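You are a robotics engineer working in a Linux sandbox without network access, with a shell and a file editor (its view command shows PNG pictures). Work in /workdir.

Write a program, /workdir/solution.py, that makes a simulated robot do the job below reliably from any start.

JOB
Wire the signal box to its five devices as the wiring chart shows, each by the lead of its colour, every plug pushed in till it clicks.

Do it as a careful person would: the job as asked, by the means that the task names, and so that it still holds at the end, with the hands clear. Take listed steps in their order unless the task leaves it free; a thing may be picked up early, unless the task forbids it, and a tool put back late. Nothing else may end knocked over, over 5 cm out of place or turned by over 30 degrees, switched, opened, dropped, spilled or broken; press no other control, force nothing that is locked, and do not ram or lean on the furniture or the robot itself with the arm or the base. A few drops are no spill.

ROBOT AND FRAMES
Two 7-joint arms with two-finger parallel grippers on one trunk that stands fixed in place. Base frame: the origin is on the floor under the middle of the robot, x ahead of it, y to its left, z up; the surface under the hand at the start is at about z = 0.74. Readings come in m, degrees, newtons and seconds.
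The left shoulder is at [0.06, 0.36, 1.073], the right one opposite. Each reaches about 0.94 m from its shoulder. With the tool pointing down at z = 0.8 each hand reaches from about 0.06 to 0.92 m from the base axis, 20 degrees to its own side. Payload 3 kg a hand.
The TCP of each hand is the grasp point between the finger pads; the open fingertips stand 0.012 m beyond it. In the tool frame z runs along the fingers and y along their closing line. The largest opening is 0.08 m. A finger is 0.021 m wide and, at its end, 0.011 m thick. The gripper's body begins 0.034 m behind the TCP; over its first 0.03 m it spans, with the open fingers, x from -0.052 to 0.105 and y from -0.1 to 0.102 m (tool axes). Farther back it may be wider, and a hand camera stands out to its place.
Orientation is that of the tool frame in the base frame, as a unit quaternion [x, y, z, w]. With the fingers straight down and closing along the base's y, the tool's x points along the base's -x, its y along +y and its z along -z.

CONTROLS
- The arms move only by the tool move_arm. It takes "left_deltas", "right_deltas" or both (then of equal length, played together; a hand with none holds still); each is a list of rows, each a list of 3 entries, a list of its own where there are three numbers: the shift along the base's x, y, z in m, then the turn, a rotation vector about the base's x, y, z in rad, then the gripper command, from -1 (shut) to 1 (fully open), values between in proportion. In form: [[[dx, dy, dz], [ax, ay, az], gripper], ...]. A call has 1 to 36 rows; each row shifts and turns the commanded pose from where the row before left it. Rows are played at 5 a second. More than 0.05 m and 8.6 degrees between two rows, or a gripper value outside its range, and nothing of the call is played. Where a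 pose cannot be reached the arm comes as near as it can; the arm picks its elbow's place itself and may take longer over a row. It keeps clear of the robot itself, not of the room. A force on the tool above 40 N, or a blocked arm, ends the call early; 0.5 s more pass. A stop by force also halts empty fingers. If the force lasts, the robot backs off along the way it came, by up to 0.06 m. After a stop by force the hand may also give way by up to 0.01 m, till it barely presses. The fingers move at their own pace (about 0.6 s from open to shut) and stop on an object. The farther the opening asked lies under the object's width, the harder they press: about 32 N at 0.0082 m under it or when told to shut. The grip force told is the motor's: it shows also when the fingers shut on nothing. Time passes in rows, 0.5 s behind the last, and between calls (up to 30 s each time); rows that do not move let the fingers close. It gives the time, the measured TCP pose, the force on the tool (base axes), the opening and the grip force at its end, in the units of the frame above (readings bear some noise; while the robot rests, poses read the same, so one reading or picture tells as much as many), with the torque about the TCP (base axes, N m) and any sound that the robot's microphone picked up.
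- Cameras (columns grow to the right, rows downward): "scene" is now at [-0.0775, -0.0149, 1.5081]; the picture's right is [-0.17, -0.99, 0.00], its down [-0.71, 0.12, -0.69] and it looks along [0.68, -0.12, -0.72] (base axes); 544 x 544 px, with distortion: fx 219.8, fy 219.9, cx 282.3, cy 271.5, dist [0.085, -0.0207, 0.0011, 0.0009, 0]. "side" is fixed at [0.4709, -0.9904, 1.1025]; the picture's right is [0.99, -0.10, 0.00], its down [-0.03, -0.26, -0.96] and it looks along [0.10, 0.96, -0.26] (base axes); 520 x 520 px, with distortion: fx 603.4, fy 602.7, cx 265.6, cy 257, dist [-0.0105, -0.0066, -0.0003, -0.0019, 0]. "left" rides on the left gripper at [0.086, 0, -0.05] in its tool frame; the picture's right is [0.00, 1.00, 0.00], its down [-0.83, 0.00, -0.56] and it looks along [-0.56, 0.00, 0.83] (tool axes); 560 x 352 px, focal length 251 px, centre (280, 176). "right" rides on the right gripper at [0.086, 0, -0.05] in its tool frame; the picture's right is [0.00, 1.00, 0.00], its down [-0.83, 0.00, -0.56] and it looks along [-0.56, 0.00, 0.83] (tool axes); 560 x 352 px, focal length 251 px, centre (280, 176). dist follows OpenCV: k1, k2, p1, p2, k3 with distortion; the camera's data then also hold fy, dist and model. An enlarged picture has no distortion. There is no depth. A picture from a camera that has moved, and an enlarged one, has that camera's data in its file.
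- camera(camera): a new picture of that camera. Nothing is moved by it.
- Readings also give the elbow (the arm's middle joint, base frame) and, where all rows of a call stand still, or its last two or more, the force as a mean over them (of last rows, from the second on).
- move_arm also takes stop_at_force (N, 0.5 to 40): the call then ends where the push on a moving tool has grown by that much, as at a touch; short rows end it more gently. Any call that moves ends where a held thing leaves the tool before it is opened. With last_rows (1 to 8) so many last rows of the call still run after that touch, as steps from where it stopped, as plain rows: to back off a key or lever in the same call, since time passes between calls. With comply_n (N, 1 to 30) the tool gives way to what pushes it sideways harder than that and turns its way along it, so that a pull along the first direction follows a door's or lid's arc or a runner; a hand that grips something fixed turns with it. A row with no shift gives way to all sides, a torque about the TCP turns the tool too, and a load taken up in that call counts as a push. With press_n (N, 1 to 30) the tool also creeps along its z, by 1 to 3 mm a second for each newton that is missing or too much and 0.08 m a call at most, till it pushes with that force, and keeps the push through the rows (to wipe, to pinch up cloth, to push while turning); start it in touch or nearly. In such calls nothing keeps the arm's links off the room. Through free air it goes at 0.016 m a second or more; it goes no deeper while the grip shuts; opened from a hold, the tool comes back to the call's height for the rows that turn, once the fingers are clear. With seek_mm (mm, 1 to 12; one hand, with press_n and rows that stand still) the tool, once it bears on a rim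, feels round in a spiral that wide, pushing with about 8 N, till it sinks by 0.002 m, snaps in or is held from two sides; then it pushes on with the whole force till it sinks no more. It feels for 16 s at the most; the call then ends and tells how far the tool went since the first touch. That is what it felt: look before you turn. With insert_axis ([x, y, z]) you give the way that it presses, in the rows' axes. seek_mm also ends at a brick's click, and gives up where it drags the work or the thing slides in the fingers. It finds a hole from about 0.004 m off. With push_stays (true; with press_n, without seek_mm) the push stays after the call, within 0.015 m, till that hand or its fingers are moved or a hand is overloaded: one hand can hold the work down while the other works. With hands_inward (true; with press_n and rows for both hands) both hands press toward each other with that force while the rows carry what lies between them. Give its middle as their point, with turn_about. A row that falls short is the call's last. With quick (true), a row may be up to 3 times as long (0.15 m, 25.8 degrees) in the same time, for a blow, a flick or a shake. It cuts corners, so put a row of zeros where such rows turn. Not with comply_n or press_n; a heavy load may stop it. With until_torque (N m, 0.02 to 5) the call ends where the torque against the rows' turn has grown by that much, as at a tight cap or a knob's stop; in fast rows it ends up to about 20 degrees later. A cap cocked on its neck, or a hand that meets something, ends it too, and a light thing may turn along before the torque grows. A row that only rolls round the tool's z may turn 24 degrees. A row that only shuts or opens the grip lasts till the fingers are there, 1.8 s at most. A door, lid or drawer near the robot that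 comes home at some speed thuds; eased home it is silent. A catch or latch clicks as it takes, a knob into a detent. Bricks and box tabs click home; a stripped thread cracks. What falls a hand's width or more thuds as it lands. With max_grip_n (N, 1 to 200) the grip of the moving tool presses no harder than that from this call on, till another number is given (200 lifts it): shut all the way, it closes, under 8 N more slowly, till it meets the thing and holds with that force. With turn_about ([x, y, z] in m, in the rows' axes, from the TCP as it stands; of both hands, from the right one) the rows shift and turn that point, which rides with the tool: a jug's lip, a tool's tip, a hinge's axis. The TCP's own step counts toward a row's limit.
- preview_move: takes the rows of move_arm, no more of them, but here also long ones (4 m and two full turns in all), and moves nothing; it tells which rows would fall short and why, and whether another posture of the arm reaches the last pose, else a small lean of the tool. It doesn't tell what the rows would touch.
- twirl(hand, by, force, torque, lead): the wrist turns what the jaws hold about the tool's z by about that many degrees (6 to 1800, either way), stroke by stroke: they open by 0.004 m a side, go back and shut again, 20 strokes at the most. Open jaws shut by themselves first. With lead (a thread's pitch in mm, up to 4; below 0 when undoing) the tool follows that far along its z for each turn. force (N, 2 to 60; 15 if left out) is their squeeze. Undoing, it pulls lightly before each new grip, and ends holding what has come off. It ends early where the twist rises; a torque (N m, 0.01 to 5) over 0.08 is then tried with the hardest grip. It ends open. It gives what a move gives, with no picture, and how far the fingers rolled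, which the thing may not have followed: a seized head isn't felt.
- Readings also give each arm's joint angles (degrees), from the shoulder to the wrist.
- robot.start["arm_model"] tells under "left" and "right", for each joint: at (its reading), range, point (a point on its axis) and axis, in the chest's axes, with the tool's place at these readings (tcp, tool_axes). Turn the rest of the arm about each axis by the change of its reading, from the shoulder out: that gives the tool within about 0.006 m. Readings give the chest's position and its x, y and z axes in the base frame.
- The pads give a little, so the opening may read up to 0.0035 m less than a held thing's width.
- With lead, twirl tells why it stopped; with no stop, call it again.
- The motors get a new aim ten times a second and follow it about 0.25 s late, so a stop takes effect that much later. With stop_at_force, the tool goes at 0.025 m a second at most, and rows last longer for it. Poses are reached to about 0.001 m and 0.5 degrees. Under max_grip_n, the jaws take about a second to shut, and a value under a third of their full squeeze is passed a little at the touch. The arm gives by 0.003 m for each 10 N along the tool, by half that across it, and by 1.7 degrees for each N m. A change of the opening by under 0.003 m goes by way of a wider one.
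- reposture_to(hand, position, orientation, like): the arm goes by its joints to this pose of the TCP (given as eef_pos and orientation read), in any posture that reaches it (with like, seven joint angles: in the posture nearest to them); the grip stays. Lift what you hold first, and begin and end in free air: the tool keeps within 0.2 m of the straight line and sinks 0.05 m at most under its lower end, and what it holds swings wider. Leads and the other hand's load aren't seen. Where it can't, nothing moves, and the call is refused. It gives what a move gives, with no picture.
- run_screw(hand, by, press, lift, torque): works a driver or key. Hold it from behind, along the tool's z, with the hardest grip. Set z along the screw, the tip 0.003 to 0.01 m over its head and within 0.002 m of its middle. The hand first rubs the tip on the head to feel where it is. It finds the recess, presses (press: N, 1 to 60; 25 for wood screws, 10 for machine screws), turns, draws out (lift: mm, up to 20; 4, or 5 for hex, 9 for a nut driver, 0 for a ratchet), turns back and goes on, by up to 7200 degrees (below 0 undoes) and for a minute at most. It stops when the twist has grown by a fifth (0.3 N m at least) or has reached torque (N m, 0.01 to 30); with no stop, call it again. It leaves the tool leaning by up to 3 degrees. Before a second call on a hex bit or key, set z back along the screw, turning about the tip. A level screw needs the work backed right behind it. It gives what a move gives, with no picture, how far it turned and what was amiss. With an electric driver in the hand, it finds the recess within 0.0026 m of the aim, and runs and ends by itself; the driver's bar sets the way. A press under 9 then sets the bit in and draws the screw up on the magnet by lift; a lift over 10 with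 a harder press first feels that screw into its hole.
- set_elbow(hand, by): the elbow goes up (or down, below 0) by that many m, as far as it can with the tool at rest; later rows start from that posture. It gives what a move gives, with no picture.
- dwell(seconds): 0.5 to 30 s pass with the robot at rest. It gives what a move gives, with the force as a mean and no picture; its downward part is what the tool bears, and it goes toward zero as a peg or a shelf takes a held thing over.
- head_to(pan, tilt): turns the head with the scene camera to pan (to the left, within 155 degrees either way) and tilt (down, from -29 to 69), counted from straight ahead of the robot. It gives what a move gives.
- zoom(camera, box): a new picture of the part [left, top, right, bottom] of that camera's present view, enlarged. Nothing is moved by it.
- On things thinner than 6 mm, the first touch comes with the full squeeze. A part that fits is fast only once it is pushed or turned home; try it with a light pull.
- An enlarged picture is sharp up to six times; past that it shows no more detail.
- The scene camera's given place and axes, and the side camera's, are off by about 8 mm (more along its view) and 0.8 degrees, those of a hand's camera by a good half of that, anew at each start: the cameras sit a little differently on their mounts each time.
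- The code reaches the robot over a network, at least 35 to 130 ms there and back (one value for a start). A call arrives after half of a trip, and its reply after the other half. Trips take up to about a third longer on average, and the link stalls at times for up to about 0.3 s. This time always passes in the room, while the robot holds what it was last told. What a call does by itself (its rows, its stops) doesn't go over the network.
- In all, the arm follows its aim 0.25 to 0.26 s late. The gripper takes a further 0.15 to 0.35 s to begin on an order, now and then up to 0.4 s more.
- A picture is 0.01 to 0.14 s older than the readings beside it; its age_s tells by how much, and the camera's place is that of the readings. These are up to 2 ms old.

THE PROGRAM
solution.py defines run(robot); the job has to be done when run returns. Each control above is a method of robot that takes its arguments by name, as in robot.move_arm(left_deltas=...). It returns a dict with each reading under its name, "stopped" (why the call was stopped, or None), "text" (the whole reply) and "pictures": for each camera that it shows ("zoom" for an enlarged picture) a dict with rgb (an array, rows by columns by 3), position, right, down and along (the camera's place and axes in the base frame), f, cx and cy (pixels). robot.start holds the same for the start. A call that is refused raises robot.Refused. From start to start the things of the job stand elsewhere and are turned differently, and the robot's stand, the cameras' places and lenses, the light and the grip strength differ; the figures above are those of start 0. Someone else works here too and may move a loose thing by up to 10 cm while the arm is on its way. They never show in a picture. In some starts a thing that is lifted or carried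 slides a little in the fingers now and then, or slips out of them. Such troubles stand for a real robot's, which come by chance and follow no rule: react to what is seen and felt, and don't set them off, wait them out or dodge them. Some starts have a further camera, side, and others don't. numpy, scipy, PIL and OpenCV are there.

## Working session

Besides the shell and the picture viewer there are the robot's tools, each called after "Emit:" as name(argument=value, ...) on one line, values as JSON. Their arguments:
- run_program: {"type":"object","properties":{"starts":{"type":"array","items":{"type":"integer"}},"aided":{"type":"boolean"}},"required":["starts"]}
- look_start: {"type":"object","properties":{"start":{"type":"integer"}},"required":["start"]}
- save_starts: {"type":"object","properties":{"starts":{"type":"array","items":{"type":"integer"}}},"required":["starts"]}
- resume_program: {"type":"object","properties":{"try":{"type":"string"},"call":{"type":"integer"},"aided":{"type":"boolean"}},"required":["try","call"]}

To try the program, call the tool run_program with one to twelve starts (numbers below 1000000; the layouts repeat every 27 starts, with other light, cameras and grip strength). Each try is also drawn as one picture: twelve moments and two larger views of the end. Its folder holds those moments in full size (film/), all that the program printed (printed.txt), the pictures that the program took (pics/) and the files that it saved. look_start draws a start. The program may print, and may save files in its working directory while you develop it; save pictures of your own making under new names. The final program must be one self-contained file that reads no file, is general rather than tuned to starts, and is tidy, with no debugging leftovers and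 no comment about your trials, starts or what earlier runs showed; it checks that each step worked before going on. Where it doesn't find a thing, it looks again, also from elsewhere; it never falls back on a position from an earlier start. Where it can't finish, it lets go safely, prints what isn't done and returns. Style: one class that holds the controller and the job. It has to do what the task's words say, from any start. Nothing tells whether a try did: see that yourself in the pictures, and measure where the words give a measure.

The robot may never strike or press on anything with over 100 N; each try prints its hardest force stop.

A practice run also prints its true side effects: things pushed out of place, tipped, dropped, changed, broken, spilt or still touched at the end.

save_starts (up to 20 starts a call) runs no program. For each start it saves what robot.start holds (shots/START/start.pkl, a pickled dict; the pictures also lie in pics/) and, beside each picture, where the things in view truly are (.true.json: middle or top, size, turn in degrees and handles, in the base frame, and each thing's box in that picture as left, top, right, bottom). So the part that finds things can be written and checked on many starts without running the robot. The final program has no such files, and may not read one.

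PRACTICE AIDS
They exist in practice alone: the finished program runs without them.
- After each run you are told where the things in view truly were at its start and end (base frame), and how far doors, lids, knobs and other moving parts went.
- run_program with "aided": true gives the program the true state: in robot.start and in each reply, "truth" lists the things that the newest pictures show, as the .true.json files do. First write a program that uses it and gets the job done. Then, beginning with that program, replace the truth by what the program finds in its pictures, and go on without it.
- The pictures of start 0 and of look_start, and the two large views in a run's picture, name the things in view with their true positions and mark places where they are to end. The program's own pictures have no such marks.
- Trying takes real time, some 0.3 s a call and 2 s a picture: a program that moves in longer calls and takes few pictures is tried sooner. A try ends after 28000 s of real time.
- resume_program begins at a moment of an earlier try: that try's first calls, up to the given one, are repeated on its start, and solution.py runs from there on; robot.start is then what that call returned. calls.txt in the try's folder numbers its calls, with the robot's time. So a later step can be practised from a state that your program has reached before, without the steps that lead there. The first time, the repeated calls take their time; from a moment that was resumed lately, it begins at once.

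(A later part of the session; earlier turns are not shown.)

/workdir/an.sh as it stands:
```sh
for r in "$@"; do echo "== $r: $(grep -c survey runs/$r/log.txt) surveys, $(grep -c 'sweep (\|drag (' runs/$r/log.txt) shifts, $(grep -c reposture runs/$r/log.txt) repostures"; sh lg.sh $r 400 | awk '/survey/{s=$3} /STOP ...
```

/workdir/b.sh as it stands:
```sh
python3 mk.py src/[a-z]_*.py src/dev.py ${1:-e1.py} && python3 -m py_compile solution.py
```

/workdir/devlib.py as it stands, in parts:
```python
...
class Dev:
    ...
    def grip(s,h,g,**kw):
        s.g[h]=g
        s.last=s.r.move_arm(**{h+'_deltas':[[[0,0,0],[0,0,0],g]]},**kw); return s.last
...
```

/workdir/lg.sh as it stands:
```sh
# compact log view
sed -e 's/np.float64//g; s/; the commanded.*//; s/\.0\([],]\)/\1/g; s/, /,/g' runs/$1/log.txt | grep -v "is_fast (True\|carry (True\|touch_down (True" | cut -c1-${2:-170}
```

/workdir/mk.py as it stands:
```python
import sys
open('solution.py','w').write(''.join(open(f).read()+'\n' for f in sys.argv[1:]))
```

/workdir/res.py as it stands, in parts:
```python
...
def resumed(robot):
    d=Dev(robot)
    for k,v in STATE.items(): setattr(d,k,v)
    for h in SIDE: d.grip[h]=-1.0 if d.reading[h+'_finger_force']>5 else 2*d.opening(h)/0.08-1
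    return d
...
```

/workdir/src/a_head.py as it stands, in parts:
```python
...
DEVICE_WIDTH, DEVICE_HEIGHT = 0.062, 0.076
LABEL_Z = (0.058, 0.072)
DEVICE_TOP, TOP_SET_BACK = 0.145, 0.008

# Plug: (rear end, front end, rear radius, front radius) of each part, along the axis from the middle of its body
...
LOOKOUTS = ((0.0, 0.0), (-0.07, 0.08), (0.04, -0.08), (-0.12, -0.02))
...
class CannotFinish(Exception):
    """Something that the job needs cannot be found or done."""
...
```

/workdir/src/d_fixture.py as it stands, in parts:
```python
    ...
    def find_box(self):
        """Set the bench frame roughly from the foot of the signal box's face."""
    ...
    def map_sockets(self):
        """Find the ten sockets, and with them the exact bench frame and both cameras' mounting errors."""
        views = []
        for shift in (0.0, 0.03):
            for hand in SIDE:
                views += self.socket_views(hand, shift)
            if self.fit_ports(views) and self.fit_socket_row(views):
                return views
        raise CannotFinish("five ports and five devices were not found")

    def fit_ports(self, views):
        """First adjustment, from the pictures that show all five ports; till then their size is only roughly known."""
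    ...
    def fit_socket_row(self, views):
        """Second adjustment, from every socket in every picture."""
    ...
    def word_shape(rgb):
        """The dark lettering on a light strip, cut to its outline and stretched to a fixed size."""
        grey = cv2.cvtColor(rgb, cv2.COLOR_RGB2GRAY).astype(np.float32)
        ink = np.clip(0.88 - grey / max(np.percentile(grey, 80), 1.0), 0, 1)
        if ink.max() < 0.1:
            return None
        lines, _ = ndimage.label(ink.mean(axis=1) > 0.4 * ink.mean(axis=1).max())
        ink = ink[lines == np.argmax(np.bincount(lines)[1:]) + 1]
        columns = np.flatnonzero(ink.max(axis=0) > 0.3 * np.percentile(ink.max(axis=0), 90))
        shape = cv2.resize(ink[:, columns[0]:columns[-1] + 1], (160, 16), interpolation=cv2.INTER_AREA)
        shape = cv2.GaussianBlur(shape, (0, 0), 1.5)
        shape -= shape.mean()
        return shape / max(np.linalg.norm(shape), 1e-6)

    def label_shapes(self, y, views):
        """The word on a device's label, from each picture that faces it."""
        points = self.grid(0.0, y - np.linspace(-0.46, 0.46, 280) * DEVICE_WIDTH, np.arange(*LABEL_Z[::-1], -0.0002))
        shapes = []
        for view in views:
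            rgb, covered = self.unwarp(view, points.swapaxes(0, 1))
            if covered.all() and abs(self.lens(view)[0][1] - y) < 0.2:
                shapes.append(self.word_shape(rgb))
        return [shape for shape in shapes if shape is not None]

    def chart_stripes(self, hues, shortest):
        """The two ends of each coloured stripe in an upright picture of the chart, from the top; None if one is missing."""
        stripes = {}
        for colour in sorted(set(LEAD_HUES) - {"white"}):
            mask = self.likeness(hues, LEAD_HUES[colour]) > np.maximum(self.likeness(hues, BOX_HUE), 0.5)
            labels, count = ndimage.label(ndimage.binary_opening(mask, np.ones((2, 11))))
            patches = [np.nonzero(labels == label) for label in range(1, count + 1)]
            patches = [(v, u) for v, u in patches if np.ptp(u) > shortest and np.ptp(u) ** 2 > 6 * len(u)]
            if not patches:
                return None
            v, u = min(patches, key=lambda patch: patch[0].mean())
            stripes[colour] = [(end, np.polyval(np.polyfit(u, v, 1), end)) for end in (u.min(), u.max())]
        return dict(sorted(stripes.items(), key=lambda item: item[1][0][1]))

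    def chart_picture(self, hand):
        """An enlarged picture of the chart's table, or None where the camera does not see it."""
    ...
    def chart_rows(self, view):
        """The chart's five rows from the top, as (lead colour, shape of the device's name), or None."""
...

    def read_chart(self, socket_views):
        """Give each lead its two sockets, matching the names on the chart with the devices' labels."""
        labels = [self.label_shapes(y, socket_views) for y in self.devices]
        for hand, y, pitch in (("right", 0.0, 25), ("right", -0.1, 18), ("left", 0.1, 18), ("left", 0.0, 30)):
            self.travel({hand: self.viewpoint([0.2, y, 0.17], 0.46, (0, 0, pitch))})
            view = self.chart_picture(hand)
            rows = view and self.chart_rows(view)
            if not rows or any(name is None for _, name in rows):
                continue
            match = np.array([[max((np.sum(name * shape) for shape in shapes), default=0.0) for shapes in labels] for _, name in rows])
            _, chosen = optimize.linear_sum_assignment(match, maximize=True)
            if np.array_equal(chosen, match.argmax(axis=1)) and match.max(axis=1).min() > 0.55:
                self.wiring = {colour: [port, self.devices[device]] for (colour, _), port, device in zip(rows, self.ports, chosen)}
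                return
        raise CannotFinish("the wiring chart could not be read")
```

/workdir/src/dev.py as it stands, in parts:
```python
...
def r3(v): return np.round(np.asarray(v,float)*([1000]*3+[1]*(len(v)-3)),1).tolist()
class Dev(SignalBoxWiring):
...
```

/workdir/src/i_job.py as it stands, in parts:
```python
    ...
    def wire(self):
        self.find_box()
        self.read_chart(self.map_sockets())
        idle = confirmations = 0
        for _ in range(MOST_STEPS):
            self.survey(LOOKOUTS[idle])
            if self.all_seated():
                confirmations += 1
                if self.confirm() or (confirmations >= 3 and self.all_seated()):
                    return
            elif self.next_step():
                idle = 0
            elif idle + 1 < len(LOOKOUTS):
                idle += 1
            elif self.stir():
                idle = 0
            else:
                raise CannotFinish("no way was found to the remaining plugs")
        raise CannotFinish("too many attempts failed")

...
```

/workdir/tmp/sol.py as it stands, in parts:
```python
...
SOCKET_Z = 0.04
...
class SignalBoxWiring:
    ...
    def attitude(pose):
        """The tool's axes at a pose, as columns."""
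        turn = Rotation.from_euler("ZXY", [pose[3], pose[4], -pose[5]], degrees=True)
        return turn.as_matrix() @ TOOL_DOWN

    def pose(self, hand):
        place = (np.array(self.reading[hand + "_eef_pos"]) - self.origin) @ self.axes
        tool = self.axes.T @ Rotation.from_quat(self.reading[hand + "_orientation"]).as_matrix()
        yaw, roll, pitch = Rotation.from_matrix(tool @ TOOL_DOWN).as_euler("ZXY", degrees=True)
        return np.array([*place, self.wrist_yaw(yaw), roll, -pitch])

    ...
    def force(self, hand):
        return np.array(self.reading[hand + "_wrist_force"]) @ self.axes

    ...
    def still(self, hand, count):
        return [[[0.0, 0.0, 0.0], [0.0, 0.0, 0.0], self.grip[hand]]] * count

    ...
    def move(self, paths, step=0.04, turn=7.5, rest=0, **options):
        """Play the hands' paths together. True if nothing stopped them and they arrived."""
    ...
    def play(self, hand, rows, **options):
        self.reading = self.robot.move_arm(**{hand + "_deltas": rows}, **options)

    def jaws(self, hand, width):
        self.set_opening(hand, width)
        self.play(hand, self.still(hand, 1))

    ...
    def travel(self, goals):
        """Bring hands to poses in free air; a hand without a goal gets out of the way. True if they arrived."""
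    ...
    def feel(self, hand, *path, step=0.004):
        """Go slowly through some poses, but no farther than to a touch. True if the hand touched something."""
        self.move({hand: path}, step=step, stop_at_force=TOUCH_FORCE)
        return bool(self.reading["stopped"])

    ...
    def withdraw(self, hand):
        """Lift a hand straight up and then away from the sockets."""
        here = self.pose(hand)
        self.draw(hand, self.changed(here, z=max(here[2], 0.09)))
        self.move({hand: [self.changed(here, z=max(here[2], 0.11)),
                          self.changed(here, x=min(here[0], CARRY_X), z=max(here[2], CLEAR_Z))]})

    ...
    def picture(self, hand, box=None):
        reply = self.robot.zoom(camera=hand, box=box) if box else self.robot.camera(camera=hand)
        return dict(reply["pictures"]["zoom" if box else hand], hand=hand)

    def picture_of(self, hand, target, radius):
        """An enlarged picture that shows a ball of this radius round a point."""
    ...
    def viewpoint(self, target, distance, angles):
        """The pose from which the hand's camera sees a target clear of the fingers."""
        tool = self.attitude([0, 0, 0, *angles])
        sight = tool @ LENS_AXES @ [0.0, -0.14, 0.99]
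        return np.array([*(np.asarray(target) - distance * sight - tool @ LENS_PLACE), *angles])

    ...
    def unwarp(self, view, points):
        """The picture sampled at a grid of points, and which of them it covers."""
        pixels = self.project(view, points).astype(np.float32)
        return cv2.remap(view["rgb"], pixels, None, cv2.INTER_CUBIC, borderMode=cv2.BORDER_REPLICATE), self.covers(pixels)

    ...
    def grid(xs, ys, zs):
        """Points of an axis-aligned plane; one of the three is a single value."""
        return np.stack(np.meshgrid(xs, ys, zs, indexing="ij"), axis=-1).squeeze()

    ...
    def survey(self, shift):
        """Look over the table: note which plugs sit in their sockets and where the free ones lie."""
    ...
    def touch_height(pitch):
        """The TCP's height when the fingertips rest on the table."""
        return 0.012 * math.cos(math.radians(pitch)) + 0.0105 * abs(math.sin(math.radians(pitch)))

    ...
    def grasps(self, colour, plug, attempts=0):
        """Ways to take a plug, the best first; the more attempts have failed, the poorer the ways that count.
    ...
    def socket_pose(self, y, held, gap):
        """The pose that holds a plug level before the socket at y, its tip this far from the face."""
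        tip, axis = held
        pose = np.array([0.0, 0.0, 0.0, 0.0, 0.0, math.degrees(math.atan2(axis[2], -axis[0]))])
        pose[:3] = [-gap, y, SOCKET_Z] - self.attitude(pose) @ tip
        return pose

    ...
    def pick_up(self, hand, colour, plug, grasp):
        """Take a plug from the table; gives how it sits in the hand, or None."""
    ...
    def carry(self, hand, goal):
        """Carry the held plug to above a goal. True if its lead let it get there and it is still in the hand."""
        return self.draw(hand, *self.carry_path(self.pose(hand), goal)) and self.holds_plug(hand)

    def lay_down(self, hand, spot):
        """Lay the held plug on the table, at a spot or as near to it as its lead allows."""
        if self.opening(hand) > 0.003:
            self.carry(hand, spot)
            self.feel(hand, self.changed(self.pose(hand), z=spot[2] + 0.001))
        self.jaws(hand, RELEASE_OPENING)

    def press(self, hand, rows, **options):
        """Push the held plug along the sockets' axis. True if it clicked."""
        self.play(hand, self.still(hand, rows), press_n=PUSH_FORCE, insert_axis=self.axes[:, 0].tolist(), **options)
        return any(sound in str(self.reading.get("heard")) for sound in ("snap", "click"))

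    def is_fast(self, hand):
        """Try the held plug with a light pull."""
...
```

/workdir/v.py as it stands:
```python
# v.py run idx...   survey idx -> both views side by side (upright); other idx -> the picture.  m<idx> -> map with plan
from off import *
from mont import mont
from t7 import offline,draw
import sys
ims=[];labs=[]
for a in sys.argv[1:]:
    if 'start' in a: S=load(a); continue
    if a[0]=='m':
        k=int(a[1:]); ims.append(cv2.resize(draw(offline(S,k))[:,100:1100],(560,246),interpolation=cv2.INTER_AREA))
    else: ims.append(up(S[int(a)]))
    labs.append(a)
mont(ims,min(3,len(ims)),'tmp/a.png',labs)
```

View /workdir/tmp/a.png

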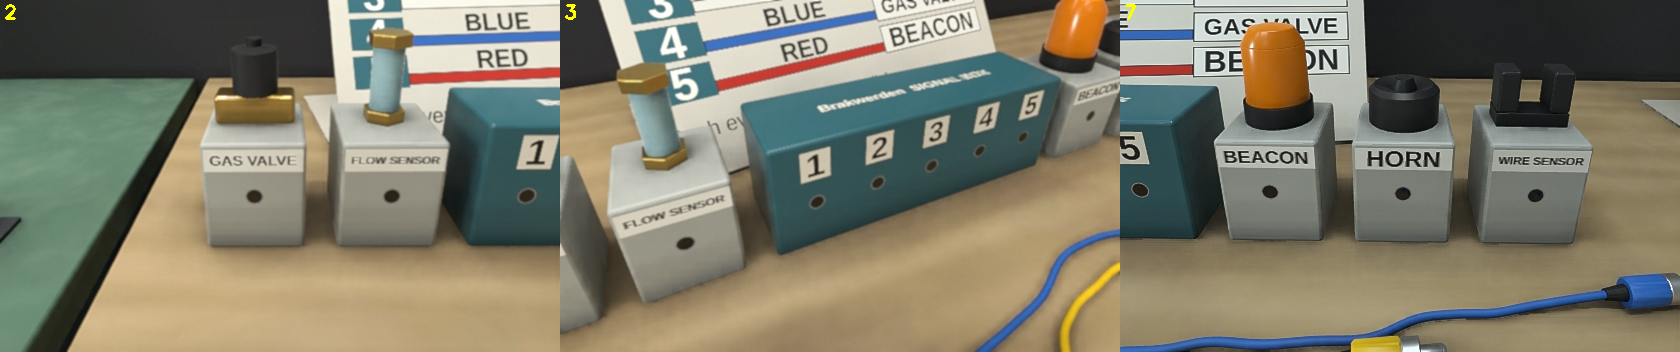

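```bash
cd /workdir && python3 - <<'E'
p='src/d_fixture.py'
s=open(p).read()
def rep(old,new):
    global s
    assert s.count(old)==1,old
    s=s.replace(old,new)
a=s.index("    def label_shapes(self, y, views):"); b=s.index("    def chart_stripes")
s=s[:a]+'''    def label_shape(self, y, pitch):
        """The word on the label of the device at y, from an enlarged picture; None if it shows none."""
        hand, target = "left" if y > 0 else "right", [0.0, y, np.mean(LABEL_Z)]
        self.travel({hand: self.viewpoint(target, 0.26, (0, 0, pitch))})
        points = self.grid(0.0, y - np.linspace(-0.46, 0.46, 280) * DEVICE_WIDTH, np.arange(*LABEL_Z[::-1], -0.0002))
        rgb, _ = self.unwarp(self.picture_of(hand, target, DEVICE_WIDTH / 2), points.swapaxes(0, 1))
        return self.word_shape(rgb)

'''+s[b:]
a=s.index("    def read_chart(self, socket_views):")
s=s[:a]+'''    def read_chart(self):
        """Give each lead its two sockets, matching the names on the chart with the devices' labels."""
        for hand, y, pitch in (("right", 0.0, 25), ("left", 0.1, 18), ("right", -0.1, 18), ("left", 0.0, 30)):
            labels = [self.label_shape(device, pitch + 8) for device in self.devices]
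            self.travel({hand: self.viewpoint([0.2, y, 0.17], 0.46, (0, 0, pitch))})
            view = self.chart_picture(hand)
            rows = view and self.chart_rows(view)
            if not rows:
                continue
            match = np.array([[np.sum(name * label) for label in labels] for _, name in rows])
            _, chosen = optimize.linear_sum_assignment(match, maximize=True)
            # Four clear matches settle the fifth
            if np.sum((chosen == match.argmax(axis=1)) & (match.max(axis=1) > 0.6)) >= 4:
                self.wiring = {colour: [port, self.devices[device]]
                               for (colour, _), port, device in zip(rows, self.ports, chosen)}
                return
        raise CannotFinish("the wiring chart could not be read")
'''
rep('''"""The dark lettering on a light strip, cut to its outline and stretched to a fixed size."""''','''"""The dark lettering on a light strip, cut to its outline and stretched to a fixed size; zero if blank."""''')
rep('''        if ink.max() < 0.1:
            return None
''','''        if ink.max() < 0.1:
            return np.zeros(WORD_SIZE[::-1])
''')
rep("(160, 16)","WORD_SIZE")
rep("from an enlarged picture; None if it shows none.","from an enlarged picture.")
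rep('''            if self.fit_ports(views) and self.fit_socket_row(views):
                return views
''','''            if self.fit_ports(views) and self.fit_socket_row(views):
                return
''')
open(p,'w').write(s)
p='src/a_head.py'; s=open(p).read()
rep("LABEL_Z = (0.058, 0.072)\n","LABEL_Z = (0.058, 0.072)\nWORD_SIZE = (160, 16)\n")
open(p,'w').write(s)
p='src/i_job.py'; s=open(p).read()
rep("        self.read_chart(self.map_sockets())\n","        self.map_sockets()\n        self.read_chart()\n")
open(p,'w').write(s)
E
cat > e3.py <<'E'
def run(robot):
    d=Dev(robot)
    lsa=optimize.linear_sum_assignment
    def spy(m,maximize):
        right=[1,3,4,0,2]; o=m.copy(); o[range(5),right]=-1
        print('match',m[range(5),right].round(2),'wrong max %.2f'%o.max()); return lsa(m,maximize=maximize)
    optimize.linear_sum_assignment=spy
    try:
        d.find_box(); d.map_sockets(); d.read_chart(); d.survey(LOOKOUTS[0])
        print({c:np.round(v,3).tolist() for c,v in d.wiring.items()},len(d.free),len(d.shots))
    except Exception: traceback.print_exc()
E
sh b.sh e3.py; sh an.sh 021_start56 021_start57 021_start60 021_start67 021_start68 021_start77 021_start79 021_start80 021_start64 021_start73 021_start59 | grep -v "press_again.*True,False\|move not ok travel\|'draw','sweep'\|move not ok sweep\|'feel','lay_down'" | cut -c1-130
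```

```text
== 021_start56: 17 surveys, 6 shifts, 6 repostures
#18 104.7 survey #18 seated 0 doubt 0 MISSING g(-288,-348,-92) g(-276,173,90) y(-81,-266,-72) y(-53,239,63) w(-213,-377,-90) w(-21
== 021_start57: 16 surveys, 4 shifts, 5 repostures
#14 64.7 STOP ['feel','touch_down','sweep'] 1.0 the force on the tool passed its limit at 40 N (the readings are from 
#23 209.3 pick_up ([0.1,0,0.044,0.001],False,0.0436)
== 021_start60: 17 surveys, 6 shifts, 5 repostures
#20 125.6 no reach left [-118.2,-218.6,15.3,-117.8,0,25] [-21,-259.9,110,0,0,25]
== 021_start67: 18 surveys, 6 shifts, 6 repostures
#37 482.8 STOP ['feel','drag','try_shift'] 1.3 the force on the tool changed by as much as was asked
#39 519.1 STOP ['draw','carry','plug_in'] 5.8 the force on the tool changed by as much as was asked
#39 519.1 carry (False,0.0153,[1.7,-5.3,-1.8])
#39 528.5 lay_down ('right',[-182,-119.5,16.3,-69.5,0.2,25])
== 021_start68: 17 surveys, 6 shifts, 4 repostures
== 021_start77: 18 surveys, 6 shifts, 6 repostures
#33 439.6 move not ok push_home {'right': [7.7,-2.3,1.4,-0.9,-0.6,0.5]} [[44,46,-17,101,-9,18,43]]
#33 467.5 move not ok push_home {'right': [7.6,-1.1,2.7,2.3,0.3,1.7]} [[48,46,-20,103,-11,13,45]]
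#33 467.5 push_home (False,(-0.046),[-9.8,5.4,7.9,0.8,-3,0.3],0.0151,[48,46,-20])
#33 477.9 lay_down ('right',[-125,-90.6,15.3,0,0,25])
== 021_start79: 18 surveys, 6 shifts, 4 repostures
#18 173.5 move not ok push_home {'right': [7.3,-0.9,0.2,-0,0,0.7]} [[17,34,-6,128,19,-6,-7]]
#23 249.8 STOP ['feel','sweep','try_shift'] 1.4 the force on the tool changed by as much as was asked
#36 471.6 STOP ['jaws','pick_up','plug_in'] 2.5 the force on the tool passed its limit at 40 N (the readings are from 
#36 472.9 pick_up ([0.8,0,0.034,0.005],False,0.0338)
#53 795.9 move not ok draw {'left': [-5.5,1.1,2.9,0.4,-0.1,0.5]} [[72,54,-52,110,73,25,-24]]
== 021_start80: 28 surveys, 12 shifts, 4 repostures
#27 275.7 STOP ['feel','drag','try_shift'] 1.1 the force on the tool changed by as much as was asked
#33 368.5 pick_up ([3.6,0,0.034,0.005],False,0.0343)
#33 371.5 move not ok draw {'right': [-3.3,-2.5,-9.3,0,-0.4,-0.1]} [[82,59,-57,104,31,51,90]]
#64 935.4 STOP ['draw','carry','plug_in'] 5.3 the force on the tool changed by as much as was asked
#64 935.4 carry (False,0.0163,[2.8,-4.3,-1.4])
#64 944.4 lay_down ('right',[-179.4,-157,17.2,-88.9,0,25.1])
#67 975.6 STOP ['draw','drag','try_shift'] 5.1 the force on the tool changed by as much as was asked
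#69 1032.6 move not ok push_home {'right': [6.8,-0.8,0.5,-0.3,0,2.1]} [[44,50,-18,97,2,13,32]]
#69 1048.5 move not ok push_home {'right': [7.5,1.4,-0.8,0.1,0.3,2.2]} [[44,51,-18,96,1,14,33]]
#69 1048.5 push_home (False,(-0.046),[-28.4,1.3,-5.1,0.9,-0.2,-1.1],0.0149,[44,51,-18])
#69 1060.2 lay_down ('right',[-125,-94.7,15.3,0,0,25])
#72 1080.7 pick_up ([3.76,12,0.039,0.005],False,0.0389)
#75 1108.4 STOP ['feel','drag','try_shift'] 1.3 the force on the tool changed by as much as was asked
#77 1166.2 move not ok push_home {'right': [6.7,1.1,-1.4,-0.3,0.2,0.5]} [[37,51,-11,93,-13,18,44]]
#77 1193.3 move not ok push_home {'right': [6.7,0.9,-2.5,-0.3,0.1,0.3]} [[38,51,-13,94,-14,15,45]]
#77 1193.3 push_home (False,(-0.046),[-23.1,1.4,-2.9,-0.3,-0.4,-0.2],0.0149,[38,51,-13])
#77 1206.6 lay_down ('right',[-200,5.4,15.3,0,0,25])
== 021_start64: 14 surveys, 2 shifts, 6 repostures
#39 541.0 STOP ['draw','carry','plug_in'] 7.9 the force on the tool changed by as much as was asked
#39 541.0 carry (False,0.0039,[-1.1,-0.6,7.8])
#39 543.8 carry (False,0.0039,[0.8,-0.7,0.1])
#39 547.9 lay_down ('left',[-263.8,74.7,27.1,104.3,-0.3,25.1])
== 021_start73: 17 surveys, 6 shifts, 3 repostures
#53 721.7 no reach right [-267.9,-235.9,15.3,-99.7,0,25] [-21,92.2,110,0,0,25]
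== 021_start59: 18 surveys, 4 shifts, 8 repostures
#14 63.9 STOP ['draw','withdraw','try_shift'] 2.4 the force on the tool changed by as much as was asked
#20 160.1 STOP ['draw','push_home','plug_in'] 5.1 the force on the tool changed by as much as was asked
#20 160.1 push_home (False,(0.2601),[-21.2,-0,8.9,-0.1,0.1,0.1],0.0153,[7,35,-2])
#20 170.5 lay_down ('left',[-140,290,15.3,0,0,25])
#31 355.7 move not ok push_home {'left': [7,-0.4,-4.2,-0,-0.1,0.8]} [[1,37,-5,122,-48,-5,46]]
#31 375.6 move not ok push_home {'left': [6.4,0.2,-3.6,-0,-0.1,1.1]} [[0,38,-4,122,-45,-7,45]]
#31 375.6 push_home (False,(0.2601),[-17.4,-1.2,-2.2,1.3,-1.6,0.5],0.0152,[0,38,-4])
#31 386.9 lay_down ('left',[-125,288.8,15.3,0,0,25])
#34 446.0 move not ok push_home {'left': [6.3,-0.4,-5.4,0.1,0.1,0.8]} [[11,37,-2,122,41,-2,-32]]
#34 458.4 move not ok push_home {'left': [7.4,0.3,-4.3,0,0.1,0.9]} [[9,37,0,122,40,-6,-32]]
#34 458.4 push_home (False,(0.2601),[-16.8,-0.6,-2,-0.1,-0.3,-0.2],0.0149,[9,37,0])
#34 472.5 lay_down ('left',[-220,304.4,15.3,0,0,25])
```

```bash
cd /workdir && f(){ sh lg.sh $1 150 | awk -v a=$2 -v b=$3 '$1>a && $1<b' | grep -v "not ok\|reposture\|STOP.*lay_down" | sed 's/ seated.* b(/ b(/'; echo; }; f 021_start59 125 540; f 021_start77 395 560; f 021_start80 980 1290
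```

```text
 137.0 close_look ('left','blue',[-103.2,93.9,8.5,99,0],[0.3,-2,0,-3,0])
 144.6 pick_up ([1.361,-35,0.053,0.001],[-29.7,0,22.8],0.0154)
 160.1    STOP ['draw','push_home','plug_in'] 5.1 the force on the tool changed by as much as was asked
 160.1 push_home (False,(0.2601),[-21.2,-0,8.9,-0.1,0.1,0.1],0.0153,[7,35,-2])
 170.5 lay_down ('left',[-140,290,15.3,0,0,25])
 180.2 survey #23 b(-
 202.3 sweep ('left',[-101,85.9,14.9,-60,0,20],[-37.6,65.2,0])
 209.3 survey #25 b(-
 219.2 close_look ('right','yellow',[-127.4,-230.9,8.5,276.7,0],[-1,0.1,0,0,0])
 226.5 pick_up ([0,0,0.034,0.001],[-28.8,0,23.7],0.0152)
 242.1 press (True,'seek_mm',[-24.3,-260.9,50],[-2,-0,-1])
 245.0 press (False,'comply_n',[-24.2,-260.9,50.2],[-20,-2,1])
 249.6 push_home (True,(-0.2601),[-0.7,-0.8,1,0.3,-0.8,-1.2],0.0151,[37,42,-18])
 257.0 survey #28 b(-146,328,43) r(-16
 266.5 close_look ('left','yellow',[-99.1,186.5,8.5,75,0],[0.1,-1.6,0,-1.5,0])
 274.1 pick_up ([0.16,-12,0.039,0.001],[-30.6,-0,23.5],0.0148)
 299.1 press (True,'seek_mm',[-25.9,44.8,50.3],[-1,-0,-1])
 302.0 press (False,'comply_n',[-25.8,44.8,50.6],[-19,-0,0])
 306.6 push_home (True,(0.046),[-0.6,-1,2.2,-0.5,0.6,-3],0.0148,[45,45,-21])
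 314.5 survey #31 b(-151,332,46) r(-168,-300,-84) r(
 323.7 close_look ('left','blue',[-151.5,332.1,8.5,46.5,0],[1.7,1.5,0,3,0])
 331.3 pick_up ([1,0,0.034,0.001],[-30.2,-0,23],0.0151)
 349.6 press (False,'seek_mm',[-25.1,258.5,49.7],[1,-1,-2])
 352.5 press (False,'comply_n',[-24.5,258.5,49.9],[-19,0,2])
 369.5 press (False,'seek_mm',[-24.4,258.3,49.5],[0,-1,-2])
 372.4 press (False,'comply_n',[-22.4,258.6,49.4],[-17,-1,-1])
 375.6 push_home (False,(0.2601),[-17.4,-1.2,-2.2,1.3,-1.6,0.5],0.0152,[0,38,-4])
 386.9 lay_down ('left',[-125,288.8,15.3,0,0,25])
 398.5 survey #34 b(-128,301,16) r(-168,-300,-84) r(
 410.1 close_look ('left','blue',[-128.1,301.9,8.5,16.5,0],[4.9,0.9,0,3,0])
 418.1 pick_up ([0,0,0.034,0.001],[-30.2,0,22.9],0.0149)
 439.9 press (False,'seek_mm',[-23.3,259.3,50.7],[-2,1,-1])
 442.9 press (False,'comply_n',[-22.9,259.4,51.2],[-21,-1,1])
 452.3 press (False,'seek_mm',[-23.6,259.1,49.9],[0,0,-1])
 455.2 press (False,'comply_n',[-22.8,259.1,50.3],[-20,-0,0])
 458.4 push_home (False,(0.2601),[-16.8,-0.6,-2,-0.1,-0.3,-0.2],0.0149,[9,37,0])
 472.5 lay_down ('left',[-220,304.4,15.3,0,0,25])
 487.4 survey #37 b(-220,306,18) r(-168,-300,-84) r(
 499.0 close_look ('right','red',[-168.8,-300.6,8.5,275.2,0],[-1,-0.3,0,1.5,0])
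 507.0 pick_up ([1.361,35,0.053,0.001],[-29.7,0,22.2],0.015)
 525.1 press (True,'seek_mm',[-30.8,-176.1,47.8],[0,-1,-0])
 528.1 press (False,'comply_n',[-30.7,-176.2,48],[-20,1,0])
 531.6 push_home (True,(-0.175),[-7,-1.5,0.3,0.7,-0.1,-0.6],0.0149,[38,43,-16])

 399.0 pick_up ([0.16,12,0.039,0.001],[-28.5,-0,27.7],0.0157)
 433.4 press (False,'seek_mm',[-16.2,-48,51],[-12,-1,0])
 436.4 press (False,'comply_n',[-16,-48,51.1],[-20,-0,1])
 461.2 press (False,'seek_mm',[-17.7,-39.9,58.1],[-6,1,-3])
 464.2 press (False,'comply_n',[-16.5,-39.5,58.1],[-17,-0,-1])
 467.5 push_home (False,(-0.046),[-9.8,5.4,7.9,0.8,-3,0.3],0.0151,[48,46,-20])
 477.9 lay_down ('right',[-125,-90.6,15.3,0,0,25])
 485.4 survey #36 b(-130,-95,-29)
 498.2 close_look ('right','blue',[-130.3,-95.9,8.5,330.8,0],[-1.4,-1,2.9,3.8,-7.5])
 506.2 pick_up ([0.8,0,0.034,0.005],[-28.3,-0,28.4],0.0151)
 522.5 press (True,'seek_mm',[-26.6,-46.5,48.7],[0,-0,-2])
 525.5 press (False,'comply_n',[-26.4,-46.6,48.8],[-21,-2,0])
 531.5 push_home (True,(-0.046),[0.1,-0.8,0.3,-0.1,-0.4,-1.8],0.0153,[43,48,-18])
 539.5 survey #39 seated 4 doubt 0 g(-287,-312,-91) g(-290,209,90) y(-164,-168,202) y(-66,233,52) w(-234,-218,-98) w(-138,295,79)
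 555.7 close_look ('right','yellow',[-164,-168.9,8.5,202.5,0],[-2.6,-1.6,0,0,0])

 987.5 survey #69 b(-176,-108,-58)
 999.1 close_look ('right','blue',[-176.8,-108.2,8.5,301.5,0],[-0.6,1.1,0,3,0])
1007.2 pick_up ([3.6,0,0.034,0.005],[-28,-0,27.6],0.0152)
1026.3 press (False,'seek_mm',[-35.7,-46.3,50],[-2,-1,2])
1029.3 press (False,'comply_n',[-34.2,-46.4,50],[-17,-0,0])
1042.2 press (False,'seek_mm',[-35.5,-46.6,49.1],[0,-1,-0])
1045.3 press (False,'comply_n',[-34.5,-46.1,48.9],[-18,-1,1])
1048.5 push_home (False,(-0.046),[-28.4,1.3,-5.1,0.9,-0.2,-1.1],0.0149,[44,51,-18])
1060.2 lay_down ('right',[-125,-94.7,15.3,0,0,25])
1067.3 survey #72 b(-112,-99,-31)
1075.5 close_look ('right','blue',[-112.1,-99.2,8.5,328.5,0],[0.9,-2,0,1.4,0])
1080.7 touch_down (False,'dz 17.5',0.005)
1080.7 pick_up ([3.76,12,0.039,0.005],False,0.0389)
1087.6 survey #75 b(-112,-99,-30)
1108.4    STOP ['feel','drag','try_shift'] 1.3 the force on the tool changed by as much as was asked
1109.4 drag ('right',[-144.6,-78.2,12,-36.2,0,0],[-35.4,20.4,0])
1117.0 survey #77 b(-148,-80,-30)
1125.4 close_look ('right','blue',[-149,-80.6,8.5,329.2,0],[-1.1,-0.5,0,0,0])
1133.3 pick_up ([0.96,12,0.039,0.001],[-29.1,-0,23],0.0149)
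1159.9 press (False,'seek_mm',[-28,-44.8,49.8],[-3,-1,-1])
1162.9 press (False,'comply_n',[-27.7,-44.9,50],[-18,0,0])
1187.1 press (False,'seek_mm',[-28.2,-45.5,47.9],[-9,-3,0])
1190.1 press (False,'comply_n',[-27.4,-45.5,48.1],[-19,-1,1])
1193.3 push_home (False,(-0.046),[-23.1,1.4,-2.9,-0.3,-0.4,-0.2],0.0149,[38,51,-13])
1206.6 lay_down ('right',[-200,5.4,15.3,0,0,25])
1214.1 survey #80 b(-186,-3,25)
1222.9 close_look ('right','blue',[-186.6,-4,8.5,25.6,0],[-0.7,2.6,7.4,-2.3,-8.7])
1230.9 pick_up ([0.8,0,0.034,0.005],[-29.1,0,24.8],0.0152)
1247.5 press (True,'seek_mm',[-25.1,-45.6,44.8],[0,1,1])
1250.5 press (False,'comply_n',[-25.1,-45.6,45],[-18,1,-0])
1254.2 push_home (True,(-0.046),[0.4,0.4,0.4,-0.2,-0.5,-0.6],0.0153,[51,58,-27])
1262.8 survey #83 seated 10 doubt 9 
1280.7 press (False,'comply_n',[-24.2,92.2,47.1],[-21,1,1])
```

```bash
cd /workdir && f(){ sh lg.sh $1 150 | awk -v a=$2 -v b=$3 '$1>a && $1<b' | grep -v "not ok\|reposture\|STOP.*lay_down" | sed 's/ seated.* b(/ b(/'; echo; }; f 021_start59 535 930 | grep -A4 "close_look.*blue"; awk '$2>335 && $2<376' runs/021_start59/calls.txt; cat res.py; python3 v.py 021_start59 31 33 34 36 37
```

```text
 611.3 close_look ('left','blue',[-218.4,304.7,8.5,37.5,0],[-1.2,-1.3,0,0,0])
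 618.8 pick_up ([0,0,0.034,0.001],[-30.4,0,22.9],0.0151)
 637.2 press (True,'seek_mm',[-26,258.7,49.1],[-2,-1,-1])
 640.2 press (False,'comply_n',[-25.9,258.7,49.3],[-22,1,2])
 644.8 push_home (True,(0.2601),[-1.3,-1.3,1,0.2,0.5,-1.2],0.0151,[-12,39,8])
--
 667.6 close_look ('right','blue',[-139.5,-136.3,8.5,318.7,0],[-0.5,-0.6,0,0,0])
 675.6 pick_up ([0.16,12,0.039,0.001],[-30,0,22.4],0.015)
 692.4 press (True,'seek_mm',[-23.3,-46.7,48.6],[-1,-1,0])
 695.4 press (False,'comply_n',[-23.2,-46.8,48.7],[-19,-1,1])
 698.8 push_home (True,(-0.046),[0.9,-0.8,1.2,-0.3,-0.4,-1.1],0.0149,[38,50,-8])
170 340.5 s move_arm
171 342.1 s move_arm
172 343.0 s move_arm
173 344.2 s move_arm
174 349.6 s move_arm
175 352.5 s move_arm
176 355.7 s move_arm
177 356.4 s move_arm
178 357.4 s move_arm
179 358.6 s move_arm
180 369.5 s move_arm
181 372.4 s move_arm
182 375.6 s move_arm
# res.py run time exp.py : builds solution.py for a resume at the last call ending <= time
import sys,pickle,subprocess
run,t,exp=sys.argv[1],float(sys.argv[2]),sys.argv[3]
calls=[l.split() for l in open(f'runs/{run}/calls.txt') if l[0].isdigit()]
c=[c for c in calls if float(c[1])<=t+0.01][-1]
S=[s for s in pickle.load(open(f'runs/{run}/shots.pkl','rb')) if s['clock']<=t+0.01]
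J0=pickle.load(open('shots/0/start.pkl','rb'))
open('tmp/st.py','w').write(f'''
STATE=pickle.loads({pickle.dumps(S[-1]['state'])!r}); LOC=pickle.loads({pickle.dumps(S[-1].get('loc'))!r})
def resumed(robot):
    d=Dev(robot)
    for k,v in STATE.items(): setattr(d,k,v)
    for h in SIDE: d.grip[h]=-1.0 if d.reading[h+'_finger_force']>5 else 2*d.opening(h)/0.08-1
    return d
def truth(d,hand,colour):
    d.reading=dict(d.reading); r=d.robot.camera(camera=hand); p=d.pose(hand)
    T=[t for t in r['truth'] if t['name']==colour+' plug'] if isinstance(r['truth'],list) else [t for t in r['truth']['things'] if t['name']==colour+' plug']
    if not T: return None
    t=min(T,key=lambda t:np.linalg.norm((np.array(t['centre'])-d.origin)@d.axes-p[:3]))
    return r3((np.array(t['centre'])-d.origin)@d.axes),t.get('yaw'),t.get('tilt')
''')
subprocess.run(f'python3 mk.py src/[a-z]_*.py src/dev.py tmp/st.py {exp}',shell=True)
print('call',c)
```

View /workdir/tmp/a.png

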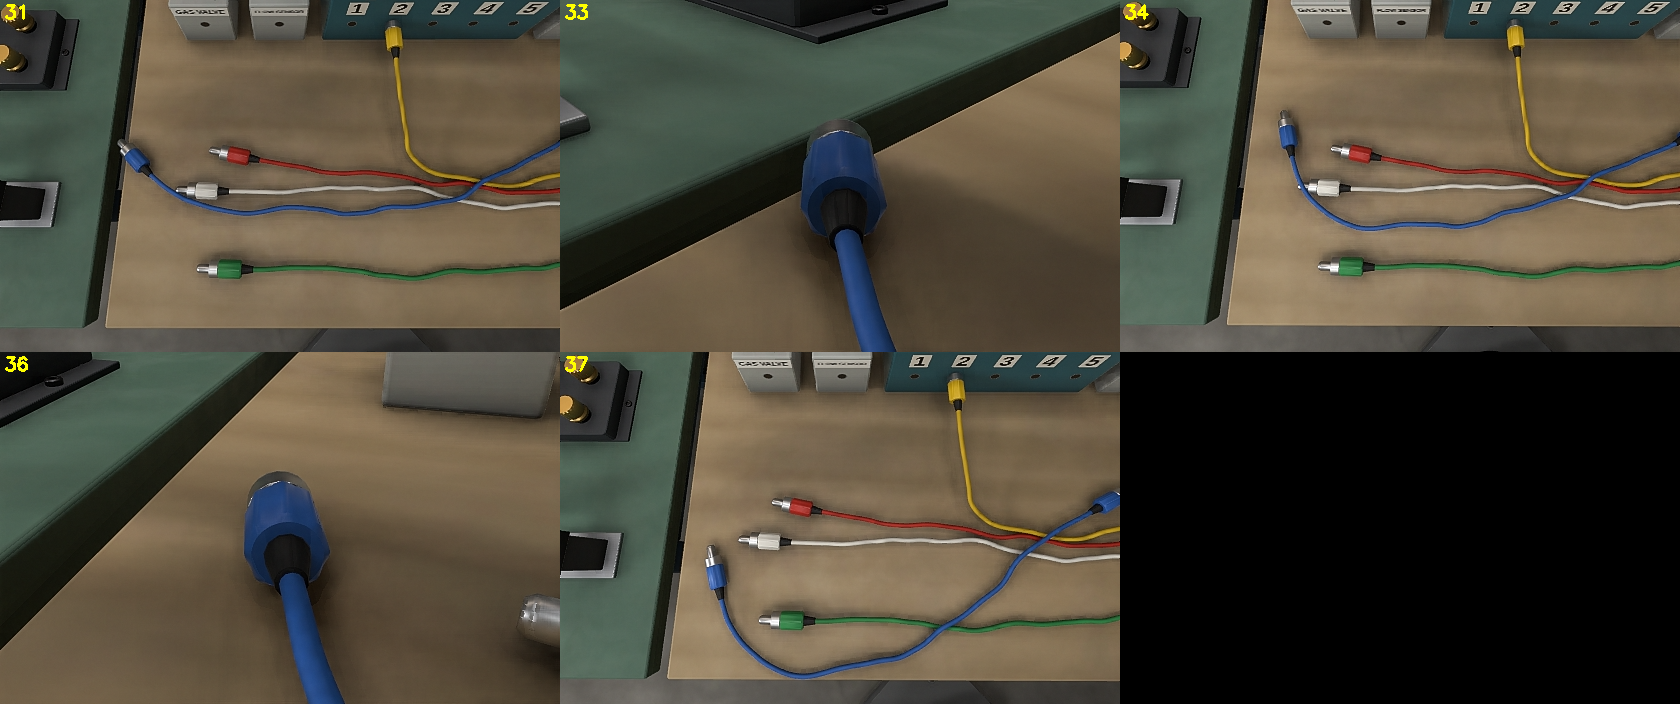

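```bash
cd /workdir && cat > x5.py <<'E'
def full(d,hand,colour):
    r=d.robot.camera(camera=hand); p=d.pose(hand)
    T=r['truth'] if isinstance(r['truth'],list) else r['truth']['things']
    T=[t for t in T if t['name']==colour+' plug']
    t=min(T,key=lambda t:np.linalg.norm((np.array(t['centre'])-d.origin)@d.axes-p[:3]))
    print(r3((np.array(t['centre'])-d.origin)@d.axes),{k:v for k,v in t.items() if k not in('name','centre','box','boxes')})
def txt(d):
    t=d.reading['text']; print('   ',r3(d.pose('left')),d.force('left').round(1),d.reading.get('heard'),'|',d.reading['stopped'],'|',[l for l in t.split('\n') if not l.startswith(('left_','right_','chest','head','clock','truth'))][:3])
def run(robot):
    d=resumed(robot); h='left'
    full(d,h,'blue')
    d.press(h,5,seek_mm=4); txt(d); full(d,h,'blue')
    d.press(h,12,comply_n=2); txt(d); full(d,h,'blue')
    print('fast',d.is_fast(h)); full(d,h,'blue')
    d.play(h,d.still(h,14),press_n=28,insert_axis=d.axes[:,0].tolist(),comply_n=2); txt(d); full(d,h,'blue')
    d.picture_of(h,[0,0.26,0.04],0.04)
E
python3 res.py 021_start59 344.2 x5.py
```

```text
call ['173', '344.2', 's', 'move_arm']
```

Emit:
resume_program(try="021_start59", call=173, aided=true)

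```text
start 59: the program ran to its end; ended at 383 s after 12 calls; force stops 2, the hardest at 40 N; side effects: none; picture: runs/022_start59/film.png
truly, at the start (base frame, m): blue lead middle [0.662, -0.092, 0.745]; blue plug middle [0.65, 0.175, 0.748], turned 1.0 degrees; blue plug middle [0.664, -0.359, 0.748], turned -180.0 degrees; green lead middle [0.453, 0.034, 0.744]; green plug middle [0.456, 0.3, 0.748], turned -1.0 degrees; green plug middle [0.445, -0.233, 0.748], turned 179.0 degrees; red lead middle [0.566, 0.028, 0.743]; red plug middle [0.578, 0.294, 0.749], turned 177.0 degrees; red plug middle [0.553, -0.238, 0.749], turned 177.0 degrees; yellow lead middle [0.659, 0.028, 0.743]; yellow plug middle [0.688, 0.293, 0.749], turned -6.0 degrees; yellow plug middle [0.63, -0.237, 0.749], turned 174.0 degrees; white lead middle [0.527, 0.062, 0.744]; white plug middle [0.533, 0.328, 0.748], turned -2.0 degrees; white plug middle [0.514, -0.204, 0.748], turned 178.0 degrees; short top plate middle [0.612, -0.485, 0.757], turned -88.0 degrees
truly, at the end (base frame, m): blue lead middle [0.641, -0.095, 0.745]; blue plug middle [0.627, 0.17, 0.748], turned 7.0 degrees; blue plug middle [0.612, -0.359, 0.748], turned 172.0 degrees; green lead middle [0.453, 0.034, 0.744]; green plug middle [0.456, 0.3, 0.748], turned -1.0 degrees; green plug middle [0.445, -0.233, 0.748], turned 179.0 degrees; red lead middle [0.567, 0.028, 0.744]; red plug middle [0.574, 0.294, 0.748], turned -2.0 degrees; red plug middle [0.549, -0.237, 0.748], turned 170.0 degrees; yellow lead middle [0.642, 0.03, 0.744]; yellow plug middle [0.613, 0.294, 0.748], turned 12.0 degrees; yellow plug middle [0.62, -0.234, 0.748], turned 169.0 degrees; white lead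 middle [0.527, 0.062, 0.744]; white plug middle [0.533, 0.328, 0.748], turned -2.0 degrees; white plug middle [0.514, -0.204, 0.748], turned 178.0 degrees; gold locating pin middle [0.725, 0.545, 0.769], turned -90.0 degrees
[-90.9, 98.6, 7.7] {'size': [0.018, 0.018, 0.057], 'yaw': 7.0, 'tilt': 90, 'foot_top_z': [0.737, 0.76]}
    [-14.9, 259.1, 73.0, 0.1, 2.4, 27.8] [-6.8 -1.5 -0.2] None | None | ["left joints allow a turn about the tool's z of: [270.0, -170.0]", 'the left tool went since the first touch: [0.0, -0.0018, 0.0073]', 'stops so far: 2, the hardest at 40 N']
[-90.9, 98.6, 7.7] {'size': [0.018, 0.018, 0.057], 'yaw': 7.0, 'tilt': 90, 'foot_top_z': [0.737, 0.76]}
    [-14.9, 259.0, 73.1, 0.4, 2.6, 27.6] [-21.3  -0.2   1.1] None | None | ["left joints allow a turn about the tool's z of: [270.0, -170.0]", 'stops so far: 2, the hardest at 40 N']
[-90.9, 98.6, 7.7] {'size': [0.018, 0.018, 0.057], 'yaw': 7.0, 'tilt': 90, 'foot_top_z': [0.737, 0.76]}
fast False
[-90.9, 98.6, 7.7] {'size': [0.018, 0.018, 0.057], 'yaw': 7.0, 'tilt': 90, 'foot_top_z': [0.737, 0.76]}
    [-14.8, 259.8, 75.5, 0.2, 2.8, 27.0] [-29.7  -0.3   2.6] None | None | ["left joints allow a turn about the tool's z of: [270.0, -170.0]", 'stops so far: 2, the hardest at 40 N']
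[-90.9, 98.6, 7.7] {'size': [0.018, 0.018, 0.057], 'yaw': 7.0, 'tilt': 90, 'foot_top_z': [0.737, 0.76]}
```

```bash
cd /workdir && cat > x6.py <<'E'
def tr(d,hand,colour):
    r=d.robot.camera(camera=hand); p=d.pose(hand)
    T=r['truth'] if isinstance(r['truth'],list) else r['truth']['things']
    T=[t for t in T if t['name']==colour+' plug']
    t=min(T,key=lambda t:np.linalg.norm((np.array(t['centre'])-d.origin)@d.axes-p[:3]))
    return '%s y%s t%s'%(np.round(((np.array(t['centre'])-d.origin)@d.axes-[0,.175,.04])*1000,1),t['yaw'],t['tilt'])
def wiggle(d,h,tip):
    a=math.radians(1.5)
    turns=[[0,0,a]]*2+[[0,0,-a]]*4+[[0,0,a]]*2+[[0,a,0]]*2+[[0,-a,0]]*4+[[0,a,0]]*2
    rows=d.still(h,4)+[[[0,0,0],list(map(float,d.axes@t)),d.grip[h]] for t in turns]
    d.play(h,rows,press_n=20,insert_axis=d.axes[:,0].tolist(),turn_about=(d.axes@d.attitude(d.pose(h))@tip).tolist())
    return d.reading.get('heard')
def run(robot):
    d=Dev(robot); h='left'; y=0.175
    d.find_box(); d.map_sockets(); d.read_chart(); d.survey(LOOKOUTS[0])
    print({c:np.round(v,3).tolist() for c,v in d.wiring.items()}['blue'])
    y=d.wiring['green'][1]
    for dyaw,dp,roll in ((4,0,0),(-7,0,0),(0,5,0),(0,-5,0),(0,10,0),(0,-10,0),(0,0,20),(10,0,0)):
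        plug=[p for c,p in d.free if c=='green'][-1]
        held=d.pick_up(h,'green',plug,d.grasps('green',plug,20)[0])
        if held is None: print('no pick'); d.withdraw(h); d.survey(LOOKOUTS[0]); continue
        d.carry(h,d.socket_pose(y,held,0.008))
        def sp(gap):
            p=d.socket_pose(y,held,gap)+[0,0,0,dyaw,roll,dp]; p[:3]=[-gap,y,SOCKET_Z]-d.attitude(p)@held[0]; return p
        d.move({h:[sp(0.007)]},rest=2); d.feel(h,sp(-0.004))
        a=d.press(h,5,seek_mm=4); out=[(dyaw,dp,roll),a]
        if not a:
            out+=[tr(d,h,'green')]; a=d.press(h,12,comply_n=2); out+=['comply',a]
        if not a:
            out+=[tr(d,h,'green')]; a=wiggle(d,h,held[0]*0.7); out+=['wiggle',a]
        if not a:
            out+=[tr(d,h,'green')]; d.jaws(h,0.024); d.jaws(h,0); a=d.press(h,12,comply_n=2); out+=['regrip',a]
        print(*out,tr(d,h,'green'))
        d.move({h:[d.pose(h)-[0.026,0,0,0,0,0]]},step=0.002)
        d.lay_down(h,np.array([-0.1,0.2,d.touch_height(25),30,0,25])); d.withdraw(h); d.survey(LOOKOUTS[0])
E
sh b.sh x6.py
```

```text
(no output)
```

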